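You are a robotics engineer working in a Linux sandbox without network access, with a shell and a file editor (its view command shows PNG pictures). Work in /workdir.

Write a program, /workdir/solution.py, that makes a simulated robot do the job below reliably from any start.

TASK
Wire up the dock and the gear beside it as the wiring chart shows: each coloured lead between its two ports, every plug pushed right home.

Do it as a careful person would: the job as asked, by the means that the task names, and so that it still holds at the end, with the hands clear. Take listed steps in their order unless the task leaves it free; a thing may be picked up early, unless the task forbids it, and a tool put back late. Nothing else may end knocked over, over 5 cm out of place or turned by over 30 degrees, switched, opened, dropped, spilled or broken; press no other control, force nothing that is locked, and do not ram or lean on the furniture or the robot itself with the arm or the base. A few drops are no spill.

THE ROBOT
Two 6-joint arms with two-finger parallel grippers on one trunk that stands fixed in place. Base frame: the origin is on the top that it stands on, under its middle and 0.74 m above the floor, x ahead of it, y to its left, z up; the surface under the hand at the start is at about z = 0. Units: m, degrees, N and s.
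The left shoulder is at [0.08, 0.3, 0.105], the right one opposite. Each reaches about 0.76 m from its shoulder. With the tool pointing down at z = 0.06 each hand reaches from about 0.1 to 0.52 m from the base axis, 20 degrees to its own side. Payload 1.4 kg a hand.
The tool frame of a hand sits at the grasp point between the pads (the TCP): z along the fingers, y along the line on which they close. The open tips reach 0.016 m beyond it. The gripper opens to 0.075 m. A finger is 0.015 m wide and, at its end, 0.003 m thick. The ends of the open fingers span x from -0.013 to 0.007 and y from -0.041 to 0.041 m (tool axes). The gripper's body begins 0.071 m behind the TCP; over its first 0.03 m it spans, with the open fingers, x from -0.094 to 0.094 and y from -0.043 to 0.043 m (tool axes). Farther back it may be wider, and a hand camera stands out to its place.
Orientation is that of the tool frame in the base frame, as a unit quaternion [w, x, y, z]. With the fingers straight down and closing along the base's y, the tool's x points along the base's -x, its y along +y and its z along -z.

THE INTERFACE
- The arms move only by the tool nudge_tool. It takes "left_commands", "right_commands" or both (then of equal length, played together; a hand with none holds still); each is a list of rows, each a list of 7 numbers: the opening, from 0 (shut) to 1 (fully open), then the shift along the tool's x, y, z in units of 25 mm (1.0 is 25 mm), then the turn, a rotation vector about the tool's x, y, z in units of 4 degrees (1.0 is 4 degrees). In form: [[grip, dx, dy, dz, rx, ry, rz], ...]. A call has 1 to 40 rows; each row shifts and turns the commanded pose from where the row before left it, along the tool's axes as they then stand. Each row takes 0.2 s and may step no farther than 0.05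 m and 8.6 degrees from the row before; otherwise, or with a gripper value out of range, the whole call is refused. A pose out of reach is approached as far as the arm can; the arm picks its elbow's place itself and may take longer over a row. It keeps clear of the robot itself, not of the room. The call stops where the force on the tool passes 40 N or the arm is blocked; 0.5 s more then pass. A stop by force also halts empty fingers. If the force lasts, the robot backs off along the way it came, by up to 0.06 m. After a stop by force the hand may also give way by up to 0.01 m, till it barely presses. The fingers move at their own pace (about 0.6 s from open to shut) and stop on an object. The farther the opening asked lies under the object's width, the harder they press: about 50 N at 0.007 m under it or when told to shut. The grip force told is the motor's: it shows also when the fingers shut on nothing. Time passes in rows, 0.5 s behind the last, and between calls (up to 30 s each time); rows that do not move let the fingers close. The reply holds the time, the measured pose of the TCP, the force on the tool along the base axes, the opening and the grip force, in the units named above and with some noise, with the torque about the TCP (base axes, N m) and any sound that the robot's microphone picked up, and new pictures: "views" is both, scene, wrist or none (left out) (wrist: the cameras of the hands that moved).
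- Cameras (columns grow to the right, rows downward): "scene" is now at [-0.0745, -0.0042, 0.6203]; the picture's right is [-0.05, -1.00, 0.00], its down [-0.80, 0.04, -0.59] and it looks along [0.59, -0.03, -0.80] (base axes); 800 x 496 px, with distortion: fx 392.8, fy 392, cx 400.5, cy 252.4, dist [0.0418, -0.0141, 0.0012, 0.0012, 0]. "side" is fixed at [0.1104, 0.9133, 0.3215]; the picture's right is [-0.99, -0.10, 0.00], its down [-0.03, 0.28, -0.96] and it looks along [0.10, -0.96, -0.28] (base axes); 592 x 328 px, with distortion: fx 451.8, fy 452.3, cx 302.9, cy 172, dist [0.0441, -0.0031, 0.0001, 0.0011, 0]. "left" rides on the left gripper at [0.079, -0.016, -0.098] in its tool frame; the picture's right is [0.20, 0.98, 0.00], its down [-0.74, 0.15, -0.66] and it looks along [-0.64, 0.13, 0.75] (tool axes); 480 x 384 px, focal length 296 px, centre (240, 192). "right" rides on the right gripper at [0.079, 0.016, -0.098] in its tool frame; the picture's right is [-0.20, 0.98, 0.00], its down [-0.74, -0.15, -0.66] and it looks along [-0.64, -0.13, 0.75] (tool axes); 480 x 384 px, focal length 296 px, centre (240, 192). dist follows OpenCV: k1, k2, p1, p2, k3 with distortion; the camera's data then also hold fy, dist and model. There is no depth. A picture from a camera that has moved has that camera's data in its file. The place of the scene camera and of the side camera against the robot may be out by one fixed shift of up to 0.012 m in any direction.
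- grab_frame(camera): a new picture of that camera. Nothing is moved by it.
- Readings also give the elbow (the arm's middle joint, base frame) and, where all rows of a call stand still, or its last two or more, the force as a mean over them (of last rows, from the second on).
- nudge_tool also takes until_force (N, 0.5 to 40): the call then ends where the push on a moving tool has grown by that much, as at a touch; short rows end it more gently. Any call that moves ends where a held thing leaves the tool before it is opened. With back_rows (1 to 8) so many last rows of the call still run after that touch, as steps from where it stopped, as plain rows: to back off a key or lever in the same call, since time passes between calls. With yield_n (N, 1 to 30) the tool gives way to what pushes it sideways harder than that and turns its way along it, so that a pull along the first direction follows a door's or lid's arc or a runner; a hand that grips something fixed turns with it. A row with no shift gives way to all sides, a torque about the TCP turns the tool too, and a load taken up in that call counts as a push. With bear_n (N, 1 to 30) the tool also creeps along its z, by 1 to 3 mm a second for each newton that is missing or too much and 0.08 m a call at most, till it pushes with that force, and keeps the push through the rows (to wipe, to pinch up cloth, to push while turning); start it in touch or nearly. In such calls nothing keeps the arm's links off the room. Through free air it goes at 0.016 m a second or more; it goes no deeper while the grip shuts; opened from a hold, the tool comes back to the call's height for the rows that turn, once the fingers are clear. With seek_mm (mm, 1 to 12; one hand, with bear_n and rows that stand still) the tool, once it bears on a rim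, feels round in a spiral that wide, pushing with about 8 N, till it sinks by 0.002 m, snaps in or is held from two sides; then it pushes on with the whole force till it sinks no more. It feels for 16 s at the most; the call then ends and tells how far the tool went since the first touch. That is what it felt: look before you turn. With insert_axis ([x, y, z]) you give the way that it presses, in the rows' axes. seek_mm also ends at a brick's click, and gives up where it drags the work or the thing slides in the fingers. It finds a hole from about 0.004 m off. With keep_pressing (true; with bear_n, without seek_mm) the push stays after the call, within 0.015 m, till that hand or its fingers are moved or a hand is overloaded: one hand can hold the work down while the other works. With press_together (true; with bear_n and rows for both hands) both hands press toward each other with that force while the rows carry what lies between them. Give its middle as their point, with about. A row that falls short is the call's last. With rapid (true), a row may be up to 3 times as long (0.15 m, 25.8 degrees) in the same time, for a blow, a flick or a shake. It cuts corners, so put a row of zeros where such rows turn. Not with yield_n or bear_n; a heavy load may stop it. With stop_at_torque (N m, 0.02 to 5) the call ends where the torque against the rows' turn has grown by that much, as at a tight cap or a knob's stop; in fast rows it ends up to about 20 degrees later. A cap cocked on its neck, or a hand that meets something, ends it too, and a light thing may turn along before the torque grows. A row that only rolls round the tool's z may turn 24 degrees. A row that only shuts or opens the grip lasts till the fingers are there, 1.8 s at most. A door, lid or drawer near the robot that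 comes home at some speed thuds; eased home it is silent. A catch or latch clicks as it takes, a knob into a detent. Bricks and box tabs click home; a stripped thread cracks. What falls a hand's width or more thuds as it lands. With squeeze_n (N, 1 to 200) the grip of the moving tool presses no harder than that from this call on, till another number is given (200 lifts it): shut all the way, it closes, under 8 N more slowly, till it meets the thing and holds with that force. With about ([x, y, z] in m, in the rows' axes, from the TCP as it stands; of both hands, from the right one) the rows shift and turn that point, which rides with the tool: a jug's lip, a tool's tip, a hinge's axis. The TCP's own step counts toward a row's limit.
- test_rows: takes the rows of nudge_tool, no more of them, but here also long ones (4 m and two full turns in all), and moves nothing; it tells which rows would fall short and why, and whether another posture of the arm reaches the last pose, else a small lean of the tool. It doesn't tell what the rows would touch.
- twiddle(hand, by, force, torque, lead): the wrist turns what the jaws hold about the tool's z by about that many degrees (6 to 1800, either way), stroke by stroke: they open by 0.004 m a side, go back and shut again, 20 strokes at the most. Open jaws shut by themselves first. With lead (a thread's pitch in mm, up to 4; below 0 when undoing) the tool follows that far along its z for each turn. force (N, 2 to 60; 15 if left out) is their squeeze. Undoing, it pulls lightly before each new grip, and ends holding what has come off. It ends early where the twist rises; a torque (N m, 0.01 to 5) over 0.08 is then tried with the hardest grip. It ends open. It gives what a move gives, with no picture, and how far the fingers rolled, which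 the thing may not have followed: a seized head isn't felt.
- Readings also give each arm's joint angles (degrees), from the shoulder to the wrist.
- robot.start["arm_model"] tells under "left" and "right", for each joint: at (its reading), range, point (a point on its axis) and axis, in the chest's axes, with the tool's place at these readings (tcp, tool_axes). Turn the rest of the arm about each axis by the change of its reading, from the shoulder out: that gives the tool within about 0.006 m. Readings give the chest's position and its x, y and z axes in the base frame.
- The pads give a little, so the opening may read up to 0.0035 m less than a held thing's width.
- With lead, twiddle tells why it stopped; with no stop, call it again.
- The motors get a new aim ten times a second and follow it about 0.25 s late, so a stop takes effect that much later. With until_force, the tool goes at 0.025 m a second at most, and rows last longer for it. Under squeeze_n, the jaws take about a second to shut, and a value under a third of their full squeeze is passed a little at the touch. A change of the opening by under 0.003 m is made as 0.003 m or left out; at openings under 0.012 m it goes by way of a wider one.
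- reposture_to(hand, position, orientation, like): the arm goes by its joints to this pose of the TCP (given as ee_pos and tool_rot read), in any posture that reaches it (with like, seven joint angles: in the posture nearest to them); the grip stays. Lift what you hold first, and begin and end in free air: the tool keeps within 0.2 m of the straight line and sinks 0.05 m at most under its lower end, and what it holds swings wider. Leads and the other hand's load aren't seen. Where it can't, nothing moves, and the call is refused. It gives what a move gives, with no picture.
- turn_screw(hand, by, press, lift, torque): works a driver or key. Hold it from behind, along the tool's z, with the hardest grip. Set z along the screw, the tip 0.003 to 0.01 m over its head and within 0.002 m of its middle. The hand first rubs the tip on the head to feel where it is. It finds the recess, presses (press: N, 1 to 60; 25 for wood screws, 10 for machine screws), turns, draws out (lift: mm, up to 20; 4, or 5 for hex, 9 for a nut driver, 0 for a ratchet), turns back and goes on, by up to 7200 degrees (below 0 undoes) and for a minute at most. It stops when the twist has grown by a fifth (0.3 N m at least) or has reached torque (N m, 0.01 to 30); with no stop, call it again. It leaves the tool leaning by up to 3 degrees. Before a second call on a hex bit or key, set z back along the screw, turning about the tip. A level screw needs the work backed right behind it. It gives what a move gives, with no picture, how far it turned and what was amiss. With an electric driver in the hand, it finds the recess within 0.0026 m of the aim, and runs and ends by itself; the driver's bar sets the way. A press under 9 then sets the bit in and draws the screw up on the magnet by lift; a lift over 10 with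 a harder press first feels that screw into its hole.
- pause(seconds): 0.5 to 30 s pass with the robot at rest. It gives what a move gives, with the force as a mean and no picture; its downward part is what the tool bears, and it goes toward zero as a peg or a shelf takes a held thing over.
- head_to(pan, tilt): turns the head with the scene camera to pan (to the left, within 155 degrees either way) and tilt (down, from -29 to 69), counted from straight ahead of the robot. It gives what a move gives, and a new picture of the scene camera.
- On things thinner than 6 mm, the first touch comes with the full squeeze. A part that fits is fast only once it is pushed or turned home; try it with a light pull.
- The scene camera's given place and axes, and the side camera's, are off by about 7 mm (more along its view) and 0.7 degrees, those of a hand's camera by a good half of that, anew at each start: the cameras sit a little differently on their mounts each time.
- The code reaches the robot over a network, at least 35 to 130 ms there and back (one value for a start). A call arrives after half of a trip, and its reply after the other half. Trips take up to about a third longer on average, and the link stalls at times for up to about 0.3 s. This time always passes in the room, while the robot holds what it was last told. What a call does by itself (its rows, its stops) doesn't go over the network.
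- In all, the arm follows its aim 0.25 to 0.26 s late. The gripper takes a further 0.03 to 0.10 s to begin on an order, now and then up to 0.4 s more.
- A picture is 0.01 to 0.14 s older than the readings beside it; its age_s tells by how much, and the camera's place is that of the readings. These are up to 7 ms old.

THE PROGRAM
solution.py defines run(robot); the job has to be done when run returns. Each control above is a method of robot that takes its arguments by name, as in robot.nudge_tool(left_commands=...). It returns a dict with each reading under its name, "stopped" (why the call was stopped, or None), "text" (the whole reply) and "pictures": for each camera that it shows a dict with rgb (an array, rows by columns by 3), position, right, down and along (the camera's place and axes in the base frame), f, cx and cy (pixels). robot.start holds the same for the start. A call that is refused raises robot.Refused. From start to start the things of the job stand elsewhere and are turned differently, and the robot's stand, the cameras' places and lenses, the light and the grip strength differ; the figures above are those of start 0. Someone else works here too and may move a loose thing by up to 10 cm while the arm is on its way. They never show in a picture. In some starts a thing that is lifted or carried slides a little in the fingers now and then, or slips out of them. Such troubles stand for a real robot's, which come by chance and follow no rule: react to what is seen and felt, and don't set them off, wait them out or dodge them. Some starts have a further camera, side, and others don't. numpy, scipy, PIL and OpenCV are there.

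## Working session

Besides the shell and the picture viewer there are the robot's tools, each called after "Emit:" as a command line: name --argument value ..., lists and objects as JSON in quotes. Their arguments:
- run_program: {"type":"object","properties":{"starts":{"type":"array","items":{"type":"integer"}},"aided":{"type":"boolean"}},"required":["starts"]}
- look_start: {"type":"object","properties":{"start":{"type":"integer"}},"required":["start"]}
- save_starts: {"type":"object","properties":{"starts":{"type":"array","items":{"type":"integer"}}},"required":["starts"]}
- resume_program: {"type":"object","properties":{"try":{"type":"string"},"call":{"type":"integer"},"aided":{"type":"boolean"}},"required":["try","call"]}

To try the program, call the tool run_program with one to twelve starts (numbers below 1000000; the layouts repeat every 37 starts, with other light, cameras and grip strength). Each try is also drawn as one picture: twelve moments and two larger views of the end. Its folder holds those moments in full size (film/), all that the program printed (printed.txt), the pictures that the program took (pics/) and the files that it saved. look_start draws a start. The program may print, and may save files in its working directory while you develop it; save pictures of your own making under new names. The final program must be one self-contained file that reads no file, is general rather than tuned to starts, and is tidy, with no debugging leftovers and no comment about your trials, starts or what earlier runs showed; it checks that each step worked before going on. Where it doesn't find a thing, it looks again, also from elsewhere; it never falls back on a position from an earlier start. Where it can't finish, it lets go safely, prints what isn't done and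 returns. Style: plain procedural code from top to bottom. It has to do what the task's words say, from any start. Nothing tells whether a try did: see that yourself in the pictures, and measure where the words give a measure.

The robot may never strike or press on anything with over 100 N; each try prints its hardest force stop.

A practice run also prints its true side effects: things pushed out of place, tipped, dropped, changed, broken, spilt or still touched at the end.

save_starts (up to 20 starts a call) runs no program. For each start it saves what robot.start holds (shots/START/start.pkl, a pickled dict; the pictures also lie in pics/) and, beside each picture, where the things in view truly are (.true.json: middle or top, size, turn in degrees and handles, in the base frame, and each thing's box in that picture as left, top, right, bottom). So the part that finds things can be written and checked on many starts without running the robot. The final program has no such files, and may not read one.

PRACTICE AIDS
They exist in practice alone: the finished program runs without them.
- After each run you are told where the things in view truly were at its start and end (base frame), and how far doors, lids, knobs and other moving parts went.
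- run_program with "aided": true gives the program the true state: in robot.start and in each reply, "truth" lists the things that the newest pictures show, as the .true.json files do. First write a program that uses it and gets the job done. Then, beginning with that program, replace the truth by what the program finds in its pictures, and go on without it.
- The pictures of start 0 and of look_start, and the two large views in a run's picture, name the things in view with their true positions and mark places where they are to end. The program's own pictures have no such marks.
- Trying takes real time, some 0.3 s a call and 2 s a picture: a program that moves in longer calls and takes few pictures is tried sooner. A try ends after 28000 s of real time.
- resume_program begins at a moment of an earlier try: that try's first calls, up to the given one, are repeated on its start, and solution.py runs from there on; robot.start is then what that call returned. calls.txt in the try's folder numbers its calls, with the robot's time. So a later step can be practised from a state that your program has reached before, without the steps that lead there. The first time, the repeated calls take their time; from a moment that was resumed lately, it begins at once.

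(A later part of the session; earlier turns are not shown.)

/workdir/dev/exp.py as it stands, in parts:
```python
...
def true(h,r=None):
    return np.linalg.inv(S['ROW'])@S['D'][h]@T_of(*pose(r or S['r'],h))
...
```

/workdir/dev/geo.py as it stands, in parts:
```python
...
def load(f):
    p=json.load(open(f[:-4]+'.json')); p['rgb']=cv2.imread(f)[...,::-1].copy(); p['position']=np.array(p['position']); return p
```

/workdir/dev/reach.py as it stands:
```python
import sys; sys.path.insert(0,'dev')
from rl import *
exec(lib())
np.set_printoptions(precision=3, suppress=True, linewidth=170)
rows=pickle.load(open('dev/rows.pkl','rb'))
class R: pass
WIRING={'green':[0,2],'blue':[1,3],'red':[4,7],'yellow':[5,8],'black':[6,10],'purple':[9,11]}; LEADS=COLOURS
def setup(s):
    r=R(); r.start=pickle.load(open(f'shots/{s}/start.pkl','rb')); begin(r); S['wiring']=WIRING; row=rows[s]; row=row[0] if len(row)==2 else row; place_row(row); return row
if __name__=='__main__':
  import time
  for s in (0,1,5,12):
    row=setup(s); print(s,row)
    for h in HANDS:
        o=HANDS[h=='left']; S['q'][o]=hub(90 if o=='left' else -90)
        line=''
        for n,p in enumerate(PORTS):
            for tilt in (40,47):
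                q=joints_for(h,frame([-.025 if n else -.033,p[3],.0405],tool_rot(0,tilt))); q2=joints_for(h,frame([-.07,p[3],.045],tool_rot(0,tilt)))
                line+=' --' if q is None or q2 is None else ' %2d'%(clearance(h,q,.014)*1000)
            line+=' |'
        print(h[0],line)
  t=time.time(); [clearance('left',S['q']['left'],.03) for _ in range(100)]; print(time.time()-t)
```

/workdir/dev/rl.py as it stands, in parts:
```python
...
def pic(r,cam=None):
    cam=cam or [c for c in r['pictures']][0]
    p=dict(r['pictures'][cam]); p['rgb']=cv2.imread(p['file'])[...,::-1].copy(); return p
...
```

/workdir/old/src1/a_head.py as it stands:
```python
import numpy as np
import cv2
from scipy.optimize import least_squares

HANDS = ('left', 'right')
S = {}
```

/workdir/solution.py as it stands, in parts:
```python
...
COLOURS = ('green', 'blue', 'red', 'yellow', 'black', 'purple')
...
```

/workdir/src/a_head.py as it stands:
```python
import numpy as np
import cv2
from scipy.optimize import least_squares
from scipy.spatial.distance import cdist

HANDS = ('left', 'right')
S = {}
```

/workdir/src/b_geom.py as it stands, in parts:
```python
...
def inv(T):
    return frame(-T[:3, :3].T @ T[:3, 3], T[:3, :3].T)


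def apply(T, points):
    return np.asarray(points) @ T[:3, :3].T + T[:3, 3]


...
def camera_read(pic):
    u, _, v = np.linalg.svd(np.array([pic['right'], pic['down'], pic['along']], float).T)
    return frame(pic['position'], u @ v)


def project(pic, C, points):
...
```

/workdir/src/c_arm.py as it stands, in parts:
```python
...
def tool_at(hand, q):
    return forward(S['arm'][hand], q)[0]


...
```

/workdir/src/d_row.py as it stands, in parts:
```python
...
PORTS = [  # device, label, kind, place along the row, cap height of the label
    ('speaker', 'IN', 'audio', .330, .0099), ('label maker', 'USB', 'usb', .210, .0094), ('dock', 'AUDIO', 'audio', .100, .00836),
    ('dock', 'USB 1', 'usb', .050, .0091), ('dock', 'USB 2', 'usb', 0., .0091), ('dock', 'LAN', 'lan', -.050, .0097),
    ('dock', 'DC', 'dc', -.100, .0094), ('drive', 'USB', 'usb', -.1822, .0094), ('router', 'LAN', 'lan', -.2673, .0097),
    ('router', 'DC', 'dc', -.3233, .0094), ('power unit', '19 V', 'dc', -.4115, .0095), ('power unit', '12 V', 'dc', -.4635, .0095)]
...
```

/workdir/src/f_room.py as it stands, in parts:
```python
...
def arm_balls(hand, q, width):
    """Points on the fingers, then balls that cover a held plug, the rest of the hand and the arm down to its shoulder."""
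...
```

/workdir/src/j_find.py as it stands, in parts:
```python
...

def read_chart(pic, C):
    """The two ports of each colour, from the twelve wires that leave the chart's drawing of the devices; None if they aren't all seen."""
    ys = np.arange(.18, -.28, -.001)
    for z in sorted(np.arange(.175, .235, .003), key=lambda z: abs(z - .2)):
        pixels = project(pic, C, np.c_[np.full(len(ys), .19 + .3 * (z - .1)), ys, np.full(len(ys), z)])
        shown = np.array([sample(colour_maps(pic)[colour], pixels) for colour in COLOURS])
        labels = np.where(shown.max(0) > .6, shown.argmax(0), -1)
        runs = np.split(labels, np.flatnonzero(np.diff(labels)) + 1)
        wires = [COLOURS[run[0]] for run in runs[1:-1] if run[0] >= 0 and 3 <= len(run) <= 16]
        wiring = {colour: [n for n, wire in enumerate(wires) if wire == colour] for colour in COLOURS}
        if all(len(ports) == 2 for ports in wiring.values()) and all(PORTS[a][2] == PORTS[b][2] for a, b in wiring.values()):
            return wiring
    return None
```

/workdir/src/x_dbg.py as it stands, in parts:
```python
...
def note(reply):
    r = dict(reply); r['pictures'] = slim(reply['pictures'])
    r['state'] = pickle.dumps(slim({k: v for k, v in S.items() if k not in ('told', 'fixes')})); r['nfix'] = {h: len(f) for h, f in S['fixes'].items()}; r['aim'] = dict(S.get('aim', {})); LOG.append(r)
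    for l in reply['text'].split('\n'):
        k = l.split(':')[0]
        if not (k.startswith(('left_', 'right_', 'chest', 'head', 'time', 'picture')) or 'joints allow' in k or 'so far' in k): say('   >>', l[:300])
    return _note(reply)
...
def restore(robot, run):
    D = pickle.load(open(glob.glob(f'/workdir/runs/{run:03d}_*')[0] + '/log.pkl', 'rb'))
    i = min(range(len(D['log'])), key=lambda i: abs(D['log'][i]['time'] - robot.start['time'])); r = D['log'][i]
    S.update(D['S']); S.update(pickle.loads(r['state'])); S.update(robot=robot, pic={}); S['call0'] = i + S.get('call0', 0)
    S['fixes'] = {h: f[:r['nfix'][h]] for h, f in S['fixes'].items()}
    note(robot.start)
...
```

View /workdir/v/a.png

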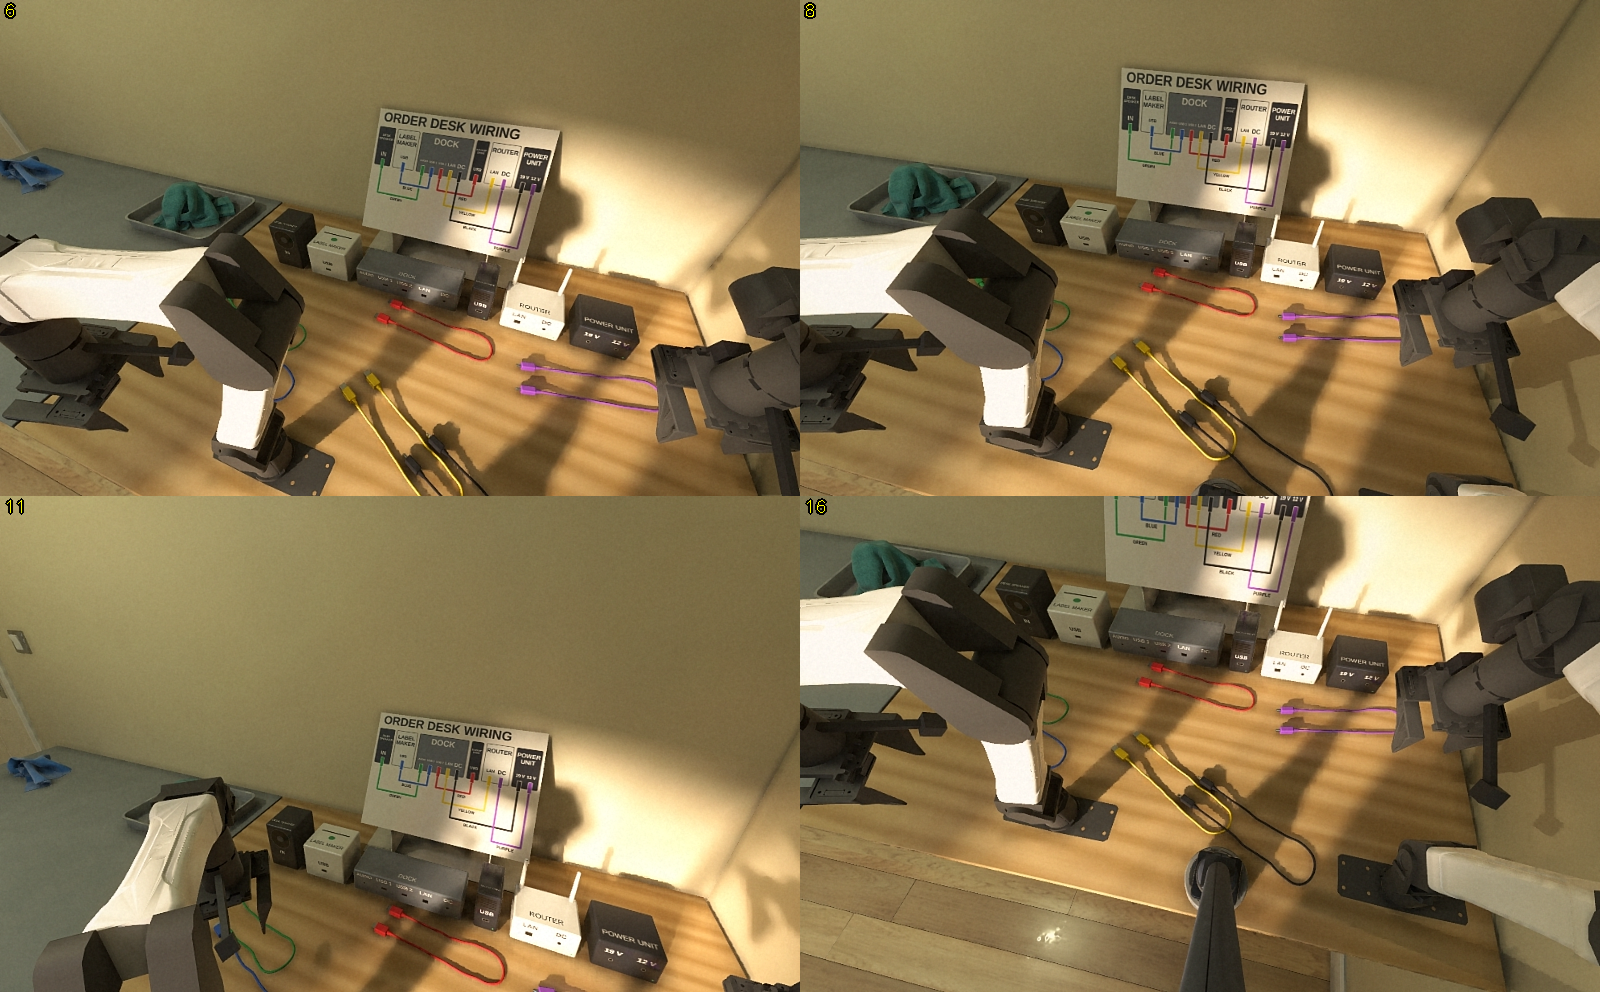

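```bash
cd /workdir; cat > dev/chart2.py <<'EOF'
import sys; sys.path.insert(0,'dev')
from reach import *
from scipy.optimize import linear_sum_assignment
INKS = np.array([[.8,.4,.75],[.85,.6,.2],[.2,.85,.85],[.05,.25,.9],[.9,.9,.9],[.35,.75,.2]])
def read_chart(pic, C, dbg=False):
    ys = np.arange(.18, -.28, -.001)
    out=[]
    for z in sorted(np.arange(.175, .235, .003), key=lambda z: abs(z - .2)):
        pixels = project(pic, C, np.c_[np.full(len(ys), .19 + .3 * (z - .1)), ys, np.full(len(ys), z)])
        line = cv2.blur(cv2.remap(pic['rgb'], np.float32(pixels)[None], None, cv2.INTER_LINEAR).astype(np.float32), (3, 1))
        paper = cv2.morphologyEx(line, cv2.MORPH_CLOSE, np.ones((1, 19)))
        ink = (1 - line / (paper + 1))[0]
        depth = ink.max(1)
        at = np.flatnonzero((depth == cv2.dilate(depth[None], np.ones((1, 15)))[0]) & (depth > .3))
        at = at[np.diff(at, prepend=-9) > 7]
        if dbg: print('%.3f'%z, len(at), at, (ink[at]*100).astype(int).tolist() if len(at)==12 else '')
        if len(at) != 12: continue
        like = (ink[at] / np.linalg.norm(ink[at], axis=1, keepdims=True)) @ (INKS / np.linalg.norm(INKS, axis=1, keepdims=True)).T
        slots = linear_sum_assignment(-np.repeat(like, 2, 1))[1] // 2
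        wiring = {colour: np.flatnonzero(slots == n).tolist() for n, colour in enumerate(COLOURS)}
        worst = like[np.arange(12), slots].min()
        if all(PORTS[a][2] == PORTS[b][2] for a, b in wiring.values()): out.append((wiring==WIRING, round(float(worst),2), ink[at]))
    return out
if __name__=='__main__':
    setup(35)
    d='runs/019_start35'; D=pickle.load(open(d+'/log.pkl','rb')); fs=sorted(glob.glob(d+'/pics/*_scene.png')); rs=[r for r in D['log'] if 'scene' in r['pictures']]
    for r,f in zip(rs,fs):
        p=dict(r['pictures']['scene']); p['rgb']=cv2.imread(f)[...,::-1].copy()
        print(f, [o[:2] for o in read_chart(p, D['S']['base']@camera_read(p), f.endswith('006_scene.png'))])
    A=[]
    for s in range(37):
        setup(s); p=S['pic']['scene']; o=read_chart(p,S['base']@camera_read(p)); print(s,[x[:2] for x in o]); A+=[x[2] for x in o if x[0]]
    print(np.median(A,0))
    print(np.degrees(S['told']['left']['range']))
EOF
python3 dev/chart2.py
```

```text
runs/019_start35/pics/000_scene.png []
0.199 12 [ 22  82 137 162 187 212 238 278 320 349 392 418] [[43, 29, 44], [55, 49, 40], [53, 37, 53], [56, 50, 37], [26, 54, 56], [7, 13, 45], [68, 71, 77], [27, 55, 59], [6, 11, 50], [36, 50, 36], [66, 71, 81], [40, 56, 37]]
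0.202 12 [ 22  82 137 162 188 212 238 278 321 349 392 418] [[48, 32, 48], [56, 51, 40], [58, 40, 59], [56, 50, 40], [27, 54, 57], [9, 14, 49], [66, 68, 73], [26, 58, 61], [6, 11, 51], [36, 52, 37], [64, 68, 78], [39, 55, 38]]
0.196 12 [ 21  82 137 162 187 212 237 278 320 349 392 418] [[49, 34, 50], [50, 44, 32], [34, 24, 31], [57, 49, 34], [27, 55, 59], [9, 13, 44], [68, 74, 78], [26, 56, 63], [4, 9, 47], [36, 50, 34], [61, 67, 76], [39, 55, 37]]
0.205 12 [ 22  82 137 162 188 213 238 278 321 349 392 418] [[49, 33, 49], [47, 42, 33], [52, 35, 52], [55, 48, 39], [30, 56, 59], [7, 12, 46], [70, 72, 78], [28, 60, 62], [4, 10, 50], [35, 49, 33], [67, 71, 83], [38, 54, 37]]
0.193 10 [ 21  83 161 188 237 277 320 349 392 418] 
0.208 12 [ 22  83 138 163 188 213 238 279 321 349 392 418] [[47, 32, 48], [45, 40, 30], [49, 32, 50], [51, 45, 34], [27, 53, 56], [5, 12, 47], [65, 67, 73], [27, 60, 64], [5, 13, 53], [37, 54, 37], [69, 73, 85], [39, 56, 39]]
0.190 6 [ 21 237 320 348 392 418] 
0.211 12 [ 22  83 138 163 188 213 238 279 321 349 392 418] [[41, 28, 42], [51, 45, 37], [51, 34, 51], [52, 48, 37], [26, 52, 56], [6, 10, 47], [63, 65, 70], [28, 60, 65], [6, 12, 54], [38, 53, 36], [67, 72, 81], [36, 52, 32]]
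0.187 8 [ 21 136 212 237 320 348 392 418] 
0.214 12 [ 23  83 138 163 188 213 238 279 321 349 392 418] [[41, 27, 42], [56, 51, 41], [52, 33, 52], [56, 50, 40], [27, 56, 61], [6, 11, 47], [67, 69, 75], [30, 62, 67], [4, 10, 49], [37, 52, 35], [69, 75, 85], [39, 55, 40]]
0.184 11 [ 20  93 114 136 212 237 263 320 348 392 418] 
0.217 12 [ 23  83 138 163 189 213 238 279 321 349 392 418] [[46, 30, 46], [49, 45, 35], [48, 29, 48], [54, 47, 36], [28, 56, 60], [6, 10, 46], [66, 68, 74], [27, 58, 63], [4, 10, 51], [37, 53, 36], [69, 72, 84], [37, 51, 36]]
0.181 11 [ 20  94 113 136 212 237 250 320 348 392 418] 
0.220 12 [ 24  84 139 163 188 213 237 279 321 348 391 418] [[48, 28, 46], [42, 35, 19], [47, 28, 44], [47, 39, 23], [22, 55, 56], [4, 9, 46], [45, 44, 47], [19, 53, 55], [1, 6, 47], [29, 45, 22], [48, 50, 52], [24, 40, 16]]
0.178 9 [ 19 117 136 212 237 320 349 392 418] 
0.223 12 [ 25  84 138 165 189 213 238 279 321 349 393 418] [[66, 43, 64], [62, 53, 31], [65, 40, 63], [71, 60, 39], [27, 69, 72], [6, 15, 61], [81, 83, 88], [24, 68, 71], [4, 11, 67], [42, 64, 33], [80, 84, 92], [40, 61, 30]]
0.175 8 [ 19 135 211 237 320 348 392 418] 
0.226 12 [ 25  84 139 165 189 213 239 278 321 349 392 417] [[69, 42, 65], [68, 58, 35], [67, 37, 64], [73, 62, 35], [24, 71, 73], [8, 17, 69], [77, 79, 83], [28, 74, 77], [3, 11, 74], [39, 65, 27], [80, 82, 88], [44, 67, 33]]
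0.229 15 [ 25  85 140 164 189 214 239 268 279 321 349 393 407 417 430] 
0.232 18 [ 16  43  85 125 139 164 189 204 214 238 268 292 321 348 378 393 409 431] 
runs/019_start35/pics/006_scene.png [(True, 0.94), (True, 0.95), (True, 0.95), (True, 0.95), (True, 0.95), (True, 0.95), (True, 0.94), (True, 0.95), (True, 0.98), (True, 0.97), (True, 0.98)]
runs/019_start35/pics/007_scene.png [(True, 0.95), (True, 0.95), (True, 0.95), (True, 0.95), (True, 0.95), (True, 0.95), (True, 0.95), (True, 0.97), (True, 0.98), (True, 0.97), (True, 0.97)]
runs/019_start35/pics/008_scene.png [(True, 0.94), (True, 0.95), (True, 0.95), (True, 0.95), (True, 0.95), (True, 0.94), (True, 0.94), (True, 0.94), (True, 0.98), (True, 0.97), (True, 0.98)]
runs/019_start35/pics/011_scene.png [(True, 0.95), (True, 0.95), (True, 0.95), (True, 0.95), (True, 0.95), (True, 0.96), (True, 0.97), (True, 0.97), (True, 0.98)]
runs/019_start35/pics/012_scene.png [(True, 0.95), (True, 0.95), (True, 0.96), (True, 0.95), (True, 0.96), (True, 0.95), (True, 0.95), (True, 0.95), (True, 0.98), (True, 0.98), (True, 0.98)]
runs/019_start35/pics/013_scene.png [(True, 0.94), (True, 0.94), (True, 0.93), (True, 0.94), (True, 0.94), (True, 0.94), (True, 0.95), (True, 0.95), (True, 0.98), (True, 0.96), (True, 0.97)]
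runs/019_start35/pics/016_scene.png [(True, 0.96), (True, 0.95), (True, 0.95), (True, 0.95), (True, 0.95), (True, 0.95), (True, 0.95), (True, 0.98)]
0 [(True, 0.96), (True, 0.96), (True, 0.96), (True, 0.96), (True, 0.97), (True, 0.98), (True, 0.99), (False, 0.88)]
1 [(True, 0.96), (True, 0.96), (True, 0.96), (True, 0.96), (True, 0.96), (True, 0.95), (True, 0.96), (True, 0.98)]
2 []
3 [(True, 0.97), (True, 0.97), (True, 0.96), (True, 0.97), (True, 0.97), (True, 0.97), (True, 0.97), (True, 0.98), (True, 0.99)]
4 []
5 [(True, 0.96), (True, 0.95), (True, 0.96), (True, 0.95), (True, 0.96), (True, 0.95), (True, 0.97), (True, 0.97), (True, 0.98)]
6 [(True, 0.95), (True, 0.95), (True, 0.95), (True, 0.96), (True, 0.97), (True, 0.96), (True, 0.98), (True, 0.96), (True, 0.96)]
7 [(False, 0.87), (False, 0.88), (False, 0.87), (True, 0.88), (False, 0.87), (False, 0.88), (True, 0.88), (True, 0.88), (False, 0.88), (True, 0.88)]
8 []
9 [(True, 0.96), (True, 0.98), (True, 0.97)]
10 [(True, 0.96), (True, 0.96), (True, 0.96), (True, 0.96), (True, 0.96), (True, 0.96), (True, 0.96), (True, 0.97), (True, 0.98), (True, 0.98), (True, 0.97)]
11 [(True, 0.96), (True, 0.96), (True, 0.96), (True, 0.96), (True, 0.96), (True, 0.96), (True, 0.96), (True, 0.98), (True, 0.99)]
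12 []
13 [(True, 0.96), (True, 0.96), (True, 0.96), (True, 0.96), (True, 0.96), (True, 0.97)]
14 [(True, 0.96), (True, 0.96), (True, 0.96), (True, 0.96), (True, 0.96), (True, 0.97), (True, 0.97), (True, 0.97)]
15 []
16 [(True, 0.96), (True, 0.96), (True, 0.96)]
17 [(True, 0.96), (True, 0.96), (True, 0.96), (True, 0.95), (True, 0.98), (True, 0.96), (True, 0.99), (True, 0.96), (True, 0.99), (True, 0.95)]
18 []
19 [(True, 0.96), (True, 0.96), (True, 0.96), (True, 0.96), (True, 0.96), (True, 0.96), (True, 0.95), (True, 0.97)]
20 [(False, 0.87), (False, 0.87), (False, 0.88), (True, 0.89), (True, 0.88)]
21 []
22 [(True, 0.95), (True, 0.96), (True, 0.96), (True, 0.96), (True, 0.96), (True, 0.96), (False, 0.88), (True, 0.88)]
23 []
24 [(True, 0.97), (True, 0.96), (True, 0.96), (True, 0.97), (True, 0.96), (True, 0.97), (True, 0.98)]
25 []
26 []
27 [(True, 0.96), (True, 0.96), (True, 0.98)]
28 [(True, 0.95), (True, 0.96), (True, 0.97), (True, 0.95), (True, 0.96), (True, 0.96), (True, 0.96)]
29 [(True, 0.97), (True, 0.96), (True, 0.97), (True, 0.96)]
30 []
31 []
32 [(True, 0.96), (True, 0.96), (True, 0.96), (True, 0.97), (True, 0.97)]
33 []
34 [(True, 0.96), (True, 0.96), (True, 0.96), (True, 0.96), (True, 0.96)]
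35 [(True, 0.85)]
36 [(True, 0.97), (True, 0.97), (True, 0.96), (True, 0.96), (True, 0.96), (True, 0.97), (True, 0.96), (True, 0.98), (True, 0.99)]
[[0.522 0.315 0.489]
 [0.557 0.474 0.279]
 [0.517 0.308 0.48 ]
 [0.577 0.488 0.292]
 [0.258 0.582 0.599]
 [0.056 0.108 0.466]
 [0.646 0.656 0.686]
 [0.258 0.568 0.585]
 [0.057 0.108 0.462]
 [0.362 0.508 0.283]
 [0.65  0.661 0.697]
 [0.369 0.51  0.287]]
[[-148.  173.]
 [ -88.  118.]
 [   2.  175.]
 [ -88.   88.]
 [   2.  178.]
 [-118.  118.]]
```

```bash
cd /workdir; ls old/src1 runs; tail -75 runs/018_*/solution.py; cat runs/018_*/printed.txt | cut -c1-200 | head -90
```

```text
old/src1:
a_head.py
b_geom.py
c_arm.py
d_row.py
d_scene.py
e_cal.py
f_move.py
g_finger.py
h_plug.py
t1.py
t2.py
t3.py
t4.py
t5.py
t6.py
x_dbg.py

runs:
002_start1
004_start0
005_start0
006_start0
007_start0
008_start0
009_start0
010_start0
011_start0
012_start0
013_start0
014_start0
015_start0
016_start0
017_start0
018_start0
019_start0
019_start35
        cord = project(pic, C, apply(P, np.r_[RING * .004 - [size[0] + RELIEF[0], 0, 0], RING * .008 - [size[0] + .026, 0, 0]]))
        near = abs(np.minimum(body, relief)) < band * scale + 1
        use = near & (hull_distance(cord, pixels) > 0)
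        if hidden is not None:
            use &= ~hidden[pixels[:, 1], pixels[:, 0]]
        if use.sum() < 20:
            return None
        pixels, seen, soft = pixels[use], shown[pixels[use, 1], pixels[use, 0]], max(.6, band * scale / 8)

        def misses(x):
            body, relief, _ = plug_distances(pic, C, pose(x), size, pixels)
            return np.r_[(.5 - .5 * np.tanh((np.minimum(body, relief) + .4) / soft / 2) - seen) * stride, x / np.array(spread)[free]]
        fit = least_squares(misses, x, x_scale=np.array([.001] * 3 + [.03] * 3)[free], xtol=1e-3, ftol=1e-3, max_nfev=12)
        x = fit.x
    return dict(P=pose(x), x=np.eye(6)[:, free] @ x, miss=np.abs(fit.fun[:len(seen)]).mean() / stride, share=use.sum() / near.sum(), cost=fit.cost)


def finger_mask(hand, near_only=False):
    """The pixels of the hand's newest picture that its fingers cover."""
    pic, C = S['pic'][hand], S['mount'][hand] @ cal_part(hand)[1]
    pieces = [p for p in finger_pieces(S['reply'][hand + '_width']) if not near_only or p[:, 1].sum() * C[1, 3] > 0]
    mask = outline_mask(pic['rgb'].shape, [project(pic, C, p) for p in pieces]) > .2
    mask[255:] = True
    return cv2.dilate(np.uint8(mask), np.ones((3, 3))) > 0


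import pickle
np.set_printoptions(precision=4, suppress=True, linewidth=170)
LOG = []
_note = note
def note(reply):
    r = dict(reply); r['pictures'] = {k: {a: b for a, b in p.items() if a != 'rgb'} for k, p in reply['pictures'].items()}
    r['cal'] = S['cal'].copy(); r['aim'] = dict(S.get('aim', {})); r['grip'] = dict(S['grip']); LOG.append(r)
    for l in reply['text'].split('\n'):
        k = l.split(':')[0]
        if not (k.startswith(('left_', 'right_', 'chest', 'head', 'time', 'picture')) or 'joints allow' in k or 'so far' in k) and S.get('verbose', 1): print('   >>', l[:500])
    return _note(reply)
def show(h, tag=''):
    T = tool(h); r = S['reply']; R = T[:3, :3]
    print(len(LOG) - 1, tag, 't', r['time'], 'p', (T[:3, 3] * 1000).round(1), 'tilt %.1f roll %.1f yaw %.1f' % tuple(np.degrees([np.arcsin(-R[2, 0]), np.arcsin(R[2, 1]), np.arctan2(-R[0, 1], R[1, 1])])), 'F', r[h + '_contact_force'], 'w', r[h + '_width'], r[h + '_gripper_force'])
def done():
    S['tips'] = {h: ({k: v for k, v in t[0].items() if k not in ('rgb', 'maps')},) + tuple(t[1:]) for h, t in S['tips'].items()}
    pickle.dump(dict(log=LOG, S={k: v for k, v in S.items() if k not in ('robot', 'reply', 'pic')}), open('log.pkl', 'wb'))
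def goto(h, T, **kw):
    q = joints_for(h, T)
    if q is None: print('unreachable', T[:3, 3]); return None
    return follow(h, [q], **kw)
def restore(robot, run, i=None):
    import glob
    D = pickle.load(open(glob.glob(f'/workdir/runs/{run:03d}_*')[0] + '/log.pkl', 'rb'))
    S.update(D['S']); S.update(robot=robot, pic={}, tips=S.get('tips', {}))
    r = min(D['log'], key=lambda r: abs(r['time'] - robot.start['time'])); S['aim'] = dict(r['aim']); S['grip'] = dict(r['grip'])
    note(robot.start)
def desc(P):
    R = P[:3, :3]; return '%s yaw %.1f pitch %.1f roll %.1f' % ((P[:3, 3] * 1000).round(1), heading(R[:, 0]), np.degrees(np.arcsin(R[2, 0])), np.degrees(np.arcsin(R[2, 1])))
def tr(name='plug'):
    return [(t['name'], t['centre'], t.get('yaw'), t.get('tilt')) for t in S['reply'].get('truth', []) if name in t['name']]
def jac(h,q,p):
    T,axes,points=forward(h,q+cal_part(h)[0]); W=world_from_base(); axes,points=axes@W[:3,:3].T,apply(W,points)
    return np.c_[np.cross(axes,p-points),axes].T
def run(robot):
    restore(robot,17); h='left'; S['verbose']=1; H=S['H'].copy(); D=S['D']; Y=.05
    H[:3,3]+=H[:3,2]*.0015
    def now(): return D@tool(h)@H
    def tip(): return (apply(now(),[.009,0,0])-[0,Y,.03])*1000
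    def cmd(x,y,z,F,**kw):
        P=frame([x-.009,Y+y,.03+z]); q=joints_for(h,inv(D)@P@inv(H),S['q'][h],0)
        J=jac(h,q,apply(inv(D)@P,[.009,0,0]))
        return follow(h,[q+J[0]*F/STIFFNESS],hold=0,**kw)
    c=tip()[1:]/1000
    for F in (4,7,10,13,16,19,22,25,28,31,20,8,0,-4,-8,-12,-16,-20):
        ok=cmd(tip()[0]/1000,*c,F,look=True); r=S['reply']
        fix=locate_camera(S['pic'][h],D@camera_at(h,S['q'][h]),.006,(.002,.01),3)
        print(F,tip().round(1),desc(now())[-28:],r['left_contact_force'],r['left_moment'],fix and ((apply(fix['C']@inv(camera_at(h,S['q'][h]))@tool(h)@H,[.009,0,0])-[0,Y,.03])*1000).round(1),tr('blue plug')[-1][1:])
    done()
4 [5.5 0.7 0.9]  yaw 0.3 pitch 0.2 roll -0.4 [-11.8, 1.6, -0.9] [-0.07, -0.08, 0.08] [ 4.1 -0.4  0.1] ([0.449, 0.165, 0.03], -90.0, 91)
7 [6.5 1.1 1.5] yaw 0.5 pitch -0.0 roll -0.2 [-11.8, 1.4, -0.7] [0.01, 0.13, 0.03] [ 4.6 -0.2  0.1] ([0.45, 0.165, 0.03], -90.0, 90)
10 [8.  0.9 1.8]  yaw 0.6 pitch 0.1 roll -0.1 [-16.4, 2.9, -0.5] [-0.07, 0.16, -0.06] [ 5.5 -0.1  0.1] ([0.45, 0.165, 0.03], -90.0, 90)
13 [9.7 1.6 2.6]  yaw 0.8 pitch 0.1 roll -0.1 [-19.6, 1.4, -1.2] [-0.07, 0.16, 0.01] [ 6.5 -0.1  0.1] ([0.451, 0.165, 0.03], -90.0, 90)
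   >> heard: snap
16 [14.5  1.6  3.9]  yaw 1.0 pitch 0.7 roll -0.1 [-20.0, 3.4, -5.7] [-0.12, 0.28, -0.07] [9.5 0.1 0.2] ([0.455, 0.165, 0.03], -89.0, 91)
19 [15.8  2.7  3.8] ] yaw 0.9 pitch 0.3 roll 0.1 [-29.0, 1.2, -2.8] [-0.03, 0.07, 0.02] [11.   0.2  0.1] ([0.455, 0.165, 0.03], -90.0, 90)
22 [16.4  3.2  3.9] ] yaw 0.8 pitch 0.5 roll 0.1 [-30.4, -1.6, 2.9] [-0.03, 0.08, 0.0] [11.1  0.2  0.1] ([0.456, 0.165, 0.03], -90.0, 90)
   >> stopped in row 1 (left hand): the arm was blocked; the commanded pose is now the measured one
25 [12.1  1.2  1.2]  yaw 0.4 pitch -0.5 roll 0.2 [-3.7, -1.6, 0.4] [0.14, -0.02, -0.02] [11.   0.2  0. ] ([0.456, 0.165, 0.03], -90.0, 90)
   >> stopped in row 4 (left hand): the arm was blocked; the commanded pose is now the measured one
28 [11.8  1.   1.5]  yaw 0.3 pitch 0.1 roll -0.3 [-1.8, -2.2, -0.4] [0.14, 0.09, -0.03] [11.   0.2  0.1] ([0.456, 0.165, 0.03], -90.0, 90)
   >> stopped in row 5 (left hand): the arm was blocked; the commanded pose is now the measured one
31 [12.   0.9  1.8]  yaw 0.2 pitch 0.1 roll -0.5 [-1.5, -1.2, -3.2] [0.07, 0.14, -0.01] [11.   0.2  0.2] ([0.456, 0.165, 0.03], -90.0, 90)
20 [15.6  2.   4.3]  yaw 0.5 pitch 0.8 roll -0.5 [-20.7, 0.7, -3.7] [-0.19, 0.39, -0.1] [11.1  0.2  0.2] ([0.456, 0.165, 0.03], -90.0, 90)
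8 [13.5  1.6  2.3] yaw 0.3 pitch -0.3 roll -0.0 [-17.1, 1.8, -2.2] [-0.05, -0.05, -0.04] [11.   0.2  0.1] ([0.456, 0.165, 0.03], -90.0, 90)
0 [11.5  0.8  1.1] yaw 0.1 pitch -0.5 roll -0.1 [0.9, -2.6, -1.3] [0.05, 0.06, -0.02] [11.   0.2  0.1] ([0.456, 0.165, 0.03], -90.0, 90)
-4 [10.5  0.4  0.9] aw -0.1 pitch -0.4 roll -0.4 [8.8, -3.4, -2.3] [0.06, 0.07, 0.02] [11.   0.2  0.1] ([0.455, 0.165, 0.03], -90.0, 90)
-8 [ 8.1 -0.8 -0.7] aw -0.4 pitch -0.9 roll -0.5 [9.6, -2.8, -1.5] [-0.02, -0.11, 0.01] [10.9  0.2  0.1] ([0.455, 0.165, 0.03], -90.0, 90)
-12 [ 4.7 -2.  -1.5] aw -0.7 pitch -1.3 roll -0.8 [12.6, -4.8, -1.9] [-0.02, -0.19, -0.03] [10.1  0.2  0.1] ([0.454, 0.165, 0.03], -90.0, 90)
   >> heard: pop
-16 [-40.5  10.  -25.5] aw -1.6 pitch -11.0 roll 1.6 [2.7, 1.2, 1.6] [-0.01, -0.01, 0.03] None ([0.407, 0.178, 0.009], -91.0, 80)
-20 [-92.7  10.1 -27. ] aw -2.8 pitch -12.7 roll 1.8 [4.2, -0.3, 5.6] [-0.05, -0.19, -0.02] [-85.4  11.7 -24.6] ([0.357, 0.177, 0.009], -93.0, 79)
```

```bash
cd /workdir; for t in t4 t5; do echo "== $t"; cat old/src1/$t.py; done; grep -n "fit_plug" -r dev/*.py runs/01[0-7]*/solution.py | grep -v "def fit_plug" | cut -c1-260 | tail -20; python3 -c "
import json;print(json.dumps(json.load(open('shots/0/pics/000_scene.true.json')))[:2500])" 2>/dev/null || ls shots/0 shots/0/pics
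```

```text
== t4
def run(robot):
    begin(robot)
    S['cal'][:3]=[.467,.119,0]; S['cal0']=S['cal'].copy(); h='left'; S['verbose']=0
    follow(h,[joints_for(h,world_from_base()@frame([.25,.3,.14],tool_rot(0,10)))])
    anchor(h,joints_for(h,world_from_base()@frame([.2,.3,.12],tool_rot(0,10)))); follow(h,[],look=True); sight_fingers(h)
    for y,yaw,tilt,x,z in zip((.27,.15,.05,-.05,.1,.1),(0,30,-25,0,55,0),(25,30,25,38,25,20),(-.11,-.10,-.11,-.06,-.1,-.19),(.07,.06,.07,.05,.07,.08)):
        goto(h,frame([x,y,z],tool_rot(yaw,tilt)),look=True); sight_fingers(h); f=sight_row(h,.025,(.012,.06),5)
    goto(h,frame([-.15,.1,.1],tool_rot(0,20)))
    rng=np.random.default_rng(1); n=0; S['views']=[]
    while n<70:
        x,y,z,yaw,tilt,roll=rng.uniform([-.2,-.16,.045,-55,0,-25],[-.075,.3,.13,65,46,25])
        T=frame([x,y,z],about(2,yaw)@about(0,roll)@tool_rot(0,tilt)); q=joints_for(h,T)
        if q is None: continue
        C=camera_at(h,q); uv=project(S['pic'][h],C,np.array([m[0] for m in MARKS])); dist=np.linalg.norm(np.array([m[0] for m in MARKS])-C[:3,3],axis=1)
        if ((uv[:,0]>10)&(uv[:,0]<470)&(uv[:,1]>200)&(uv[:,1]<375)&(dist<.31)).sum()<12: continue
        path=[tool_at(h,S['aim'][h]+(q-S['aim'][h])*s)[:3,3] for s in np.linspace(0,1,9)]
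        if max(p[0] for p in path)>-.07 or min(p[2] for p in path)<.04: continue
        if not follow(h,[q],look=True): print('stop',S['reply']['stopped']); anchor(h,S['q'][h])
        n+=1; S['views'].append((len(LOG)-1,S['q'][h]))
    goto(h,frame([-.15,.2,.1],tool_rot(30,20)))
    for (x,y,yaw) in ((-.204,.25,99),(-.257,.25,99),(-.215,-.02,95),(-.266,-.01,95),(-.12,.25,100)):
        for z,tilt,dy in ((.08,0,0),(.05,15,0),(.04,40,0),(.06,25,-40),(.06,25,-90)):
            q=joints_for(h,frame([x,y,z],tool_rot(yaw+dy,tilt)))
            if q is not None: follow(h,[q],look=True); S['views'].append((len(LOG)-1,S['q'][h]))
        goto(h,shifted(tool(h),dz=.05))
    done()
== t5
def run(robot):
    restore(robot,14); h='left'; S['verbose']=0; S['pic'][h]=robot.start['pictures'][h]
    rng=np.random.default_rng(2); n=0; S['views']=[]
    while n<48:
        x,y,z,yaw,tilt,roll=rng.uniform([-.3,-.05,.035,-40,10,-15],[-.075,.33,.09,100,46,15])
        if n%2: x,yaw=rng.uniform([-.12,-25],[-.07,25])
        T=frame([x,y,z],about(2,yaw)@about(0,roll)@tool_rot(0,tilt)); q=joints_for(h,T)
        if q is None or apply(T@S['H'],[[.009,0,0],[-.04,0,0]])[:,2].min()<.012: continue
        path=[tool_at(h,S['aim'][h]+(q-S['aim'][h])*s)[:3,3] for s in np.linspace(0,1,9)]
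        if max(p[0] for p in path)>-.068 or min(p[2] for p in path)<.033: continue
        if not follow(h,[q],look=True): print('stop',S['reply']['stopped']); anchor(h,S['q'][h])
        n+=1; S['views'].append((len(LOG)-1,S['q'][h]))
    done()
dev/cal5.py:18:        f=fit_plug(pc,C,col,P,(.01,.01,0,0,0,.2),finger_mask(h),bands=(.01,.005,.002))
runs/010_start0/solution.py:602:    f=fit_plug(S['pic'][h],camera_at(h,S['q'][h]),col,P,(.01,.01,0,0,0,.2),finger_mask(h),bands=(.01,.005,.002)); P=f['P']; print(desc(P),f['miss'])
runs/010_start0/solution.py:605:    f=fit_plug(S['pic'][h],camera_at(h,S['q'][h]),col,P,(.003,.003,.001,0,0,.05),finger_mask(h)); print(desc(f['P']),f['miss'])
runs/010_start0/solution.py:609:    f=fit_plug(S['pic'][h],camera_at(h,S['q'][h]),col,P,(.003,.003,.002,.02,.02,.05),finger_mask(h,True)); print(desc(f['P']),f['miss'])
runs/010_start0/solution.py:612:    f=fit_plug(S['pic'][h],camera_at(h,S['q'][h]),col,tool(h)@H,(.003,.001,.003,.02,.05,.02),finger_mask(h,True)); print(desc(flat@H),desc(flat@inv(tool(h))@f['P']),f['miss'])
runs/010_start0/solution.py:615:        f=fit_plug(S['pic'][h],camera_at(h,S['q'][h]),col,tool(h)@H,(.003,.001,.003,.02,.05,.02),finger_mask(h,True)); print(desc(flat@inv(tool(h))@f['P']),f['miss'],desc(f['P']))
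runs/014_start0/solution.py:622:    f=fit_plug(S['pic'][h],camera_at(h,S['q'][h]),col,P,(.01,.01,0,0,0,.2),finger_mask(h),bands=(.01,.005,.002)); P=f['P']; print(desc(P),f['miss'],desc(inv(world_from_base())@P@frame([-.0145,0,0])))
runs/014_start0/solution.py:625:    f=fit_plug(S['pic'][h],camera_at(h,S['q'][h]),col,P,(.003,.003,0,0,0,.05),finger_mask(h)); print(desc(f['P']),f['miss'])
{"time_s": 0.0, "things": [{"name": "green lead", "centre": [0.418, 0.267, 0.003], "corners": [[0.355, 0.367, 0.006], [0.418, 0.166, 0.002], [0.464, 0.185, 0.002], [0.403, 0.389, 0.006]], "top_z": 0.006, "box": [186, 224, 306, 272]}, {"name": "green plug", "centre": [0.342, 0.387, 0.006], "size": [0.012, 0.012, 0.052], "yaw": 33.0, "tilt": 90, "foot_top_z": [0.0, 0.012], "box": [163, 270, 193, 286]}, {"name": "green plug", "centre": [0.39, 0.409, 0.006], "size": [0.012, 0.012, 0.052], "yaw": 33.0, "tilt": 90, "foot_top_z": [0.0, 0.012], "box": [159, 250, 188, 265]}, {"name": "blue lead", "centre": [0.259, 0.239, 0.003], "corners": [[0.216, 0.357, 0.006], [0.248, 0.144, 0.002], [0.294, 0.147, 0.002], [0.268, 0.357, 0.006]], "top_z": 0.006, "box": [174, 292, 312, 342]}, {"name": "blue plug", "centre": [0.212, 0.378, 0.006], "size": [0.018, 0.012, 0.047], "yaw": 9.0, "tilt": 90, "foot_top_z": [0.0, 0.012], "box": [158, 336, 175, 349]}, {"name": "blue plug", "centre": [0.265, 0.378, 0.006], "size": [0.018, 0.012, 0.047], "yaw": 9.0, "tilt": 90, "foot_top_z": [0.0, 0.012], "box": [155, 308, 184, 322]}, {"name": "red lead", "centre": [0.388, -0.039, 0.003], "corners": [[0.305, -0.094, 0.002], [0.329, -0.117, 0.002], [0.468, 0.047, 0.006], [0.464, 0.06, 0.006]], "top_z": 0.006, "box": [356, 221, 449, 288]}, {"name": "red plug", "centre": [0.404, 0.066, 0.006], "size": [0.018, 0.012, 0.047], "yaw":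 24.0, "tilt": 90, "foot_top_z": [0.0, 0.012], "box": [340, 240, 364, 253]}, {"name": "red plug", "centre": [0.455, 0.08, 0.006], "size": [0.018, 0.012, 0.047], "yaw": 24.0, "tilt": 90, "foot_top_z": [0.0, 0.012], "box": [335, 220, 357, 233]}, {"name": "yellow lead", "centre": [0.232, -0.033, 0.003], "corners": [[0.203, 0.089, 0.007], [0.212, -0.129, 0.002], [0.257, -0.132, 0.002], [0.256, 0.083, 0.007]], "top_z": 0.007, "box": [335, 305, 469, 342]}, {"name": "yellow plug", "centre": [0.203, 0.113, 0.007], "size": [0.016, 0.014, 0.051], "yaw": 1.0, "tilt": 90, "foot_top_z": [0.0, 0.014], "box": [304, 335, 335, 347]}, {"name": "yellow plug", "centre": [0.255, 0.106, 0.007], "size": [0.016, 0.014, 0.051], "yaw": 1.0, "tilt": 90, "foot_top_z": [0.0, 0.014], "box": [311, 308, 341, 319]}, {"name": "black lead", "centre": [0.309, -0.342, 0.004], "corners": [[0.239, -0.234, 0.007], [0.319, -0.44, 0.002], [0.366, -0.42, 0.002], [0.297, -0.227, 0.007]], "top_z": 0.007, "box": [511, 253, 620, 316]}, {"name": "black plug", "centre": [0.233, -0.213, 0.007], "size": [0.013, 0.013, 0.
```

```bash
cd /workdir; python3 - <<'EOF'
import re
s=open('src/j_find.py').read()
a=s.index('def read_chart')
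s=s[:a]+'''def read_chart(pic, C):
    """The two ports of each colour, from the twelve wires that leave the chart's drawing of the devices; None if they aren't clearly seen."""
    ys, readings = np.arange(.18, -.28, -.001), []
    for z in np.arange(.175, .235, .003):
        pixels = project(pic, C, np.c_[np.full(len(ys), .19 + .3 * (z - .1)), ys, np.full(len(ys), z)])
        line = cv2.blur(cv2.remap(pic['rgb'], np.float32(pixels)[None], None, cv2.INTER_LINEAR).astype(np.float32), (3, 1))
        ink = 1 - line[0] / (cv2.morphologyEx(line, cv2.MORPH_CLOSE, np.ones((1, 19)))[0] + 1)
        depth = ink.max(1)
        wires = np.flatnonzero((depth == cv2.dilate(depth[None], np.ones((1, 15)))[0]) & (depth > .3))
        wires = wires[np.diff(wires, prepend=-9) > 7]
        if len(wires) == len(PORTS):
            unlike = cdist(ink[wires], np.repeat(INKS, 2, 0), 'cosine')
            ports, ends = linear_sum_assignment(unlike)
            pairs = np.sort(np.argsort(ends).reshape(-1, 2)).tolist()
            if unlike[ports, ends].max() < .04 and all(PORTS[a][2] == PORTS[b][2] for a, b in pairs):
                readings.append(pairs)
    best = max(readings, key=readings.count, default=None)
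    return dict(zip(COLOURS, best)) if readings.count(best) >= max(3, .7 * len(readings)) else None
'''
open('src/j_find.py','w').write(s)
s=open('src/h_plug.py').read()
s=s.replace("WOOD = ","INKS = np.array([[52, 31, 48], [57, 48, 29], [26, 57, 59], [6, 11, 46], [65, 66, 69], [36, 51, 28]])  # what each takes of red, green and blue\nWOOD = ",1)
open('src/h_plug.py','w').write(s)
s=open('src/a_head.py').read().replace("import least_squares","import least_squares, linear_sum_assignment")
open('src/a_head.py','w').write(s)
EOF
cat > dev/park.py <<'EOF'
import sys; sys.path.insert(0,'dev')
from reach import *
for s in range(37):
    setup(s); p=S['pic']['scene']; o=read_chart(p,S['base']@camera_read(p)); print('-' if o is None else o==WIRING,end=' ')
print()
setup(35); d='runs/019_start35'; D=pickle.load(open(d+'/log.pkl','rb')); fs=sorted(glob.glob(d+'/pics/*_scene.png')); rs=[r for r in D['log'] if 'scene' in r['pictures']]
for r,f in zip(rs,fs):
    p=dict(r['pictures']['scene']); p['rgb']=cv2.imread(f)[...,::-1].copy(); print(read_chart(p, D['S']['base']@camera_read(p))==WIRING,end=' ')
print()
# shadow of parked arm on desk
cam=np.array([-.075,0,.62])
gx,gy=np.mgrid[.1:.5:.01,-.6:.65:.01]; G=np.c_[gx.ravel(),gy.ravel(),0*gx.ravel()]
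CH=np.array([[.68,y,.2] for y in np.arange(-.48,.43,.01)])
def hid(h,q,pts):
    c,r=arm_balls(h,q,.075); c=apply(inv(S['base']),c); d=pts-cam; L=np.linalg.norm(d,axis=1); d/=L[:,None]
    t=(c-cam)@d.T; dist=np.sqrt(np.maximum(((c-cam)**2).sum(1)[:,None]-t**2,0))
    return ((dist<np.maximum(r,.01)[:,None])&(t>0)&(t<L)).any(0)
setup(0)
for lean,el,wp in ((-20,110,80),(-25,80,80),(-30,75,80),(-15,70,80),(0,70,80),(-40,90,80),(10,80,80)):
    line=''
    for b in (0,15,30,45,60,90,110):
        q=np.radians([-b,lean,el,wp,90,0]); T=inv(S['base'])@tool_at('left',q); hc=hid('left',q,CH); c,r=arm_balls('left',q,.075); c=apply(inv(S['base']),c)
        line+=' | %3d %5s %.2f'%(hid('left',q,G).sum(), '%.2f'%CH[hc,1].min() if hc.any() else '-',(c[:,1]+r).max())
    print(lean,el,wp,'z %.2f'%T[2,3],'minx %.2f'%0,line)
EOF
python3 dev/park.py
```

```text
True True - True - True True - - True True True - True True - True True - True - - True - True - - True True True - - True - True - True 
False True True True True True True True 
-20 110 80 z 0.17 minx 0.00  | 701     - 0.37 | 721     - 0.42 | 656     - 0.48 | 565     - 0.53 | 578     - 0.58 | 911     - 0.61 | 958     - 0.59
-25 80 80 z 0.33 minx 0.00  | 323     - 0.37 | 292     - 0.42 | 321     - 0.47 | 417     - 0.52 | 612     - 0.54 | 1285     - 0.55 | 1243     - 0.55
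-30 75 80 z 0.38 minx 0.00  | 237     - 0.37 | 223     - 0.41 | 254     - 0.45 | 371     - 0.49 | 656     - 0.51 | 1489     - 0.51 | 1384     - 0.52
-15 70 80 z 0.35 minx 0.00  | 420     - 0.37 | 426     - 0.43 | 446     - 0.50 | 486     - 0.55 | 571     - 0.58 | 947     - 0.59 | 985     - 0.59
0 70 80 z 0.28 minx 0.00  | 636  0.37 0.37 | 610     - 0.45 | 576     - 0.54 | 540     - 0.60 | 504     - 0.65 | 443     - 0.68 | 412     - 0.67
-40 90 80 z 0.32 minx 0.00  | 234     - 0.37 | 196     - 0.41 | 242     - 0.44 | 360     - 0.47 | 677     - 0.49 | 1742     - 0.48 | 1607     - 0.49
10 80 80 z 0.18 minx 0.00  | 745  0.38 0.37 | 675     - 0.46 | 604     - 0.55 | 539     - 0.63 | 489     - 0.69 | 378     - 0.75 | 316     - 0.72
```

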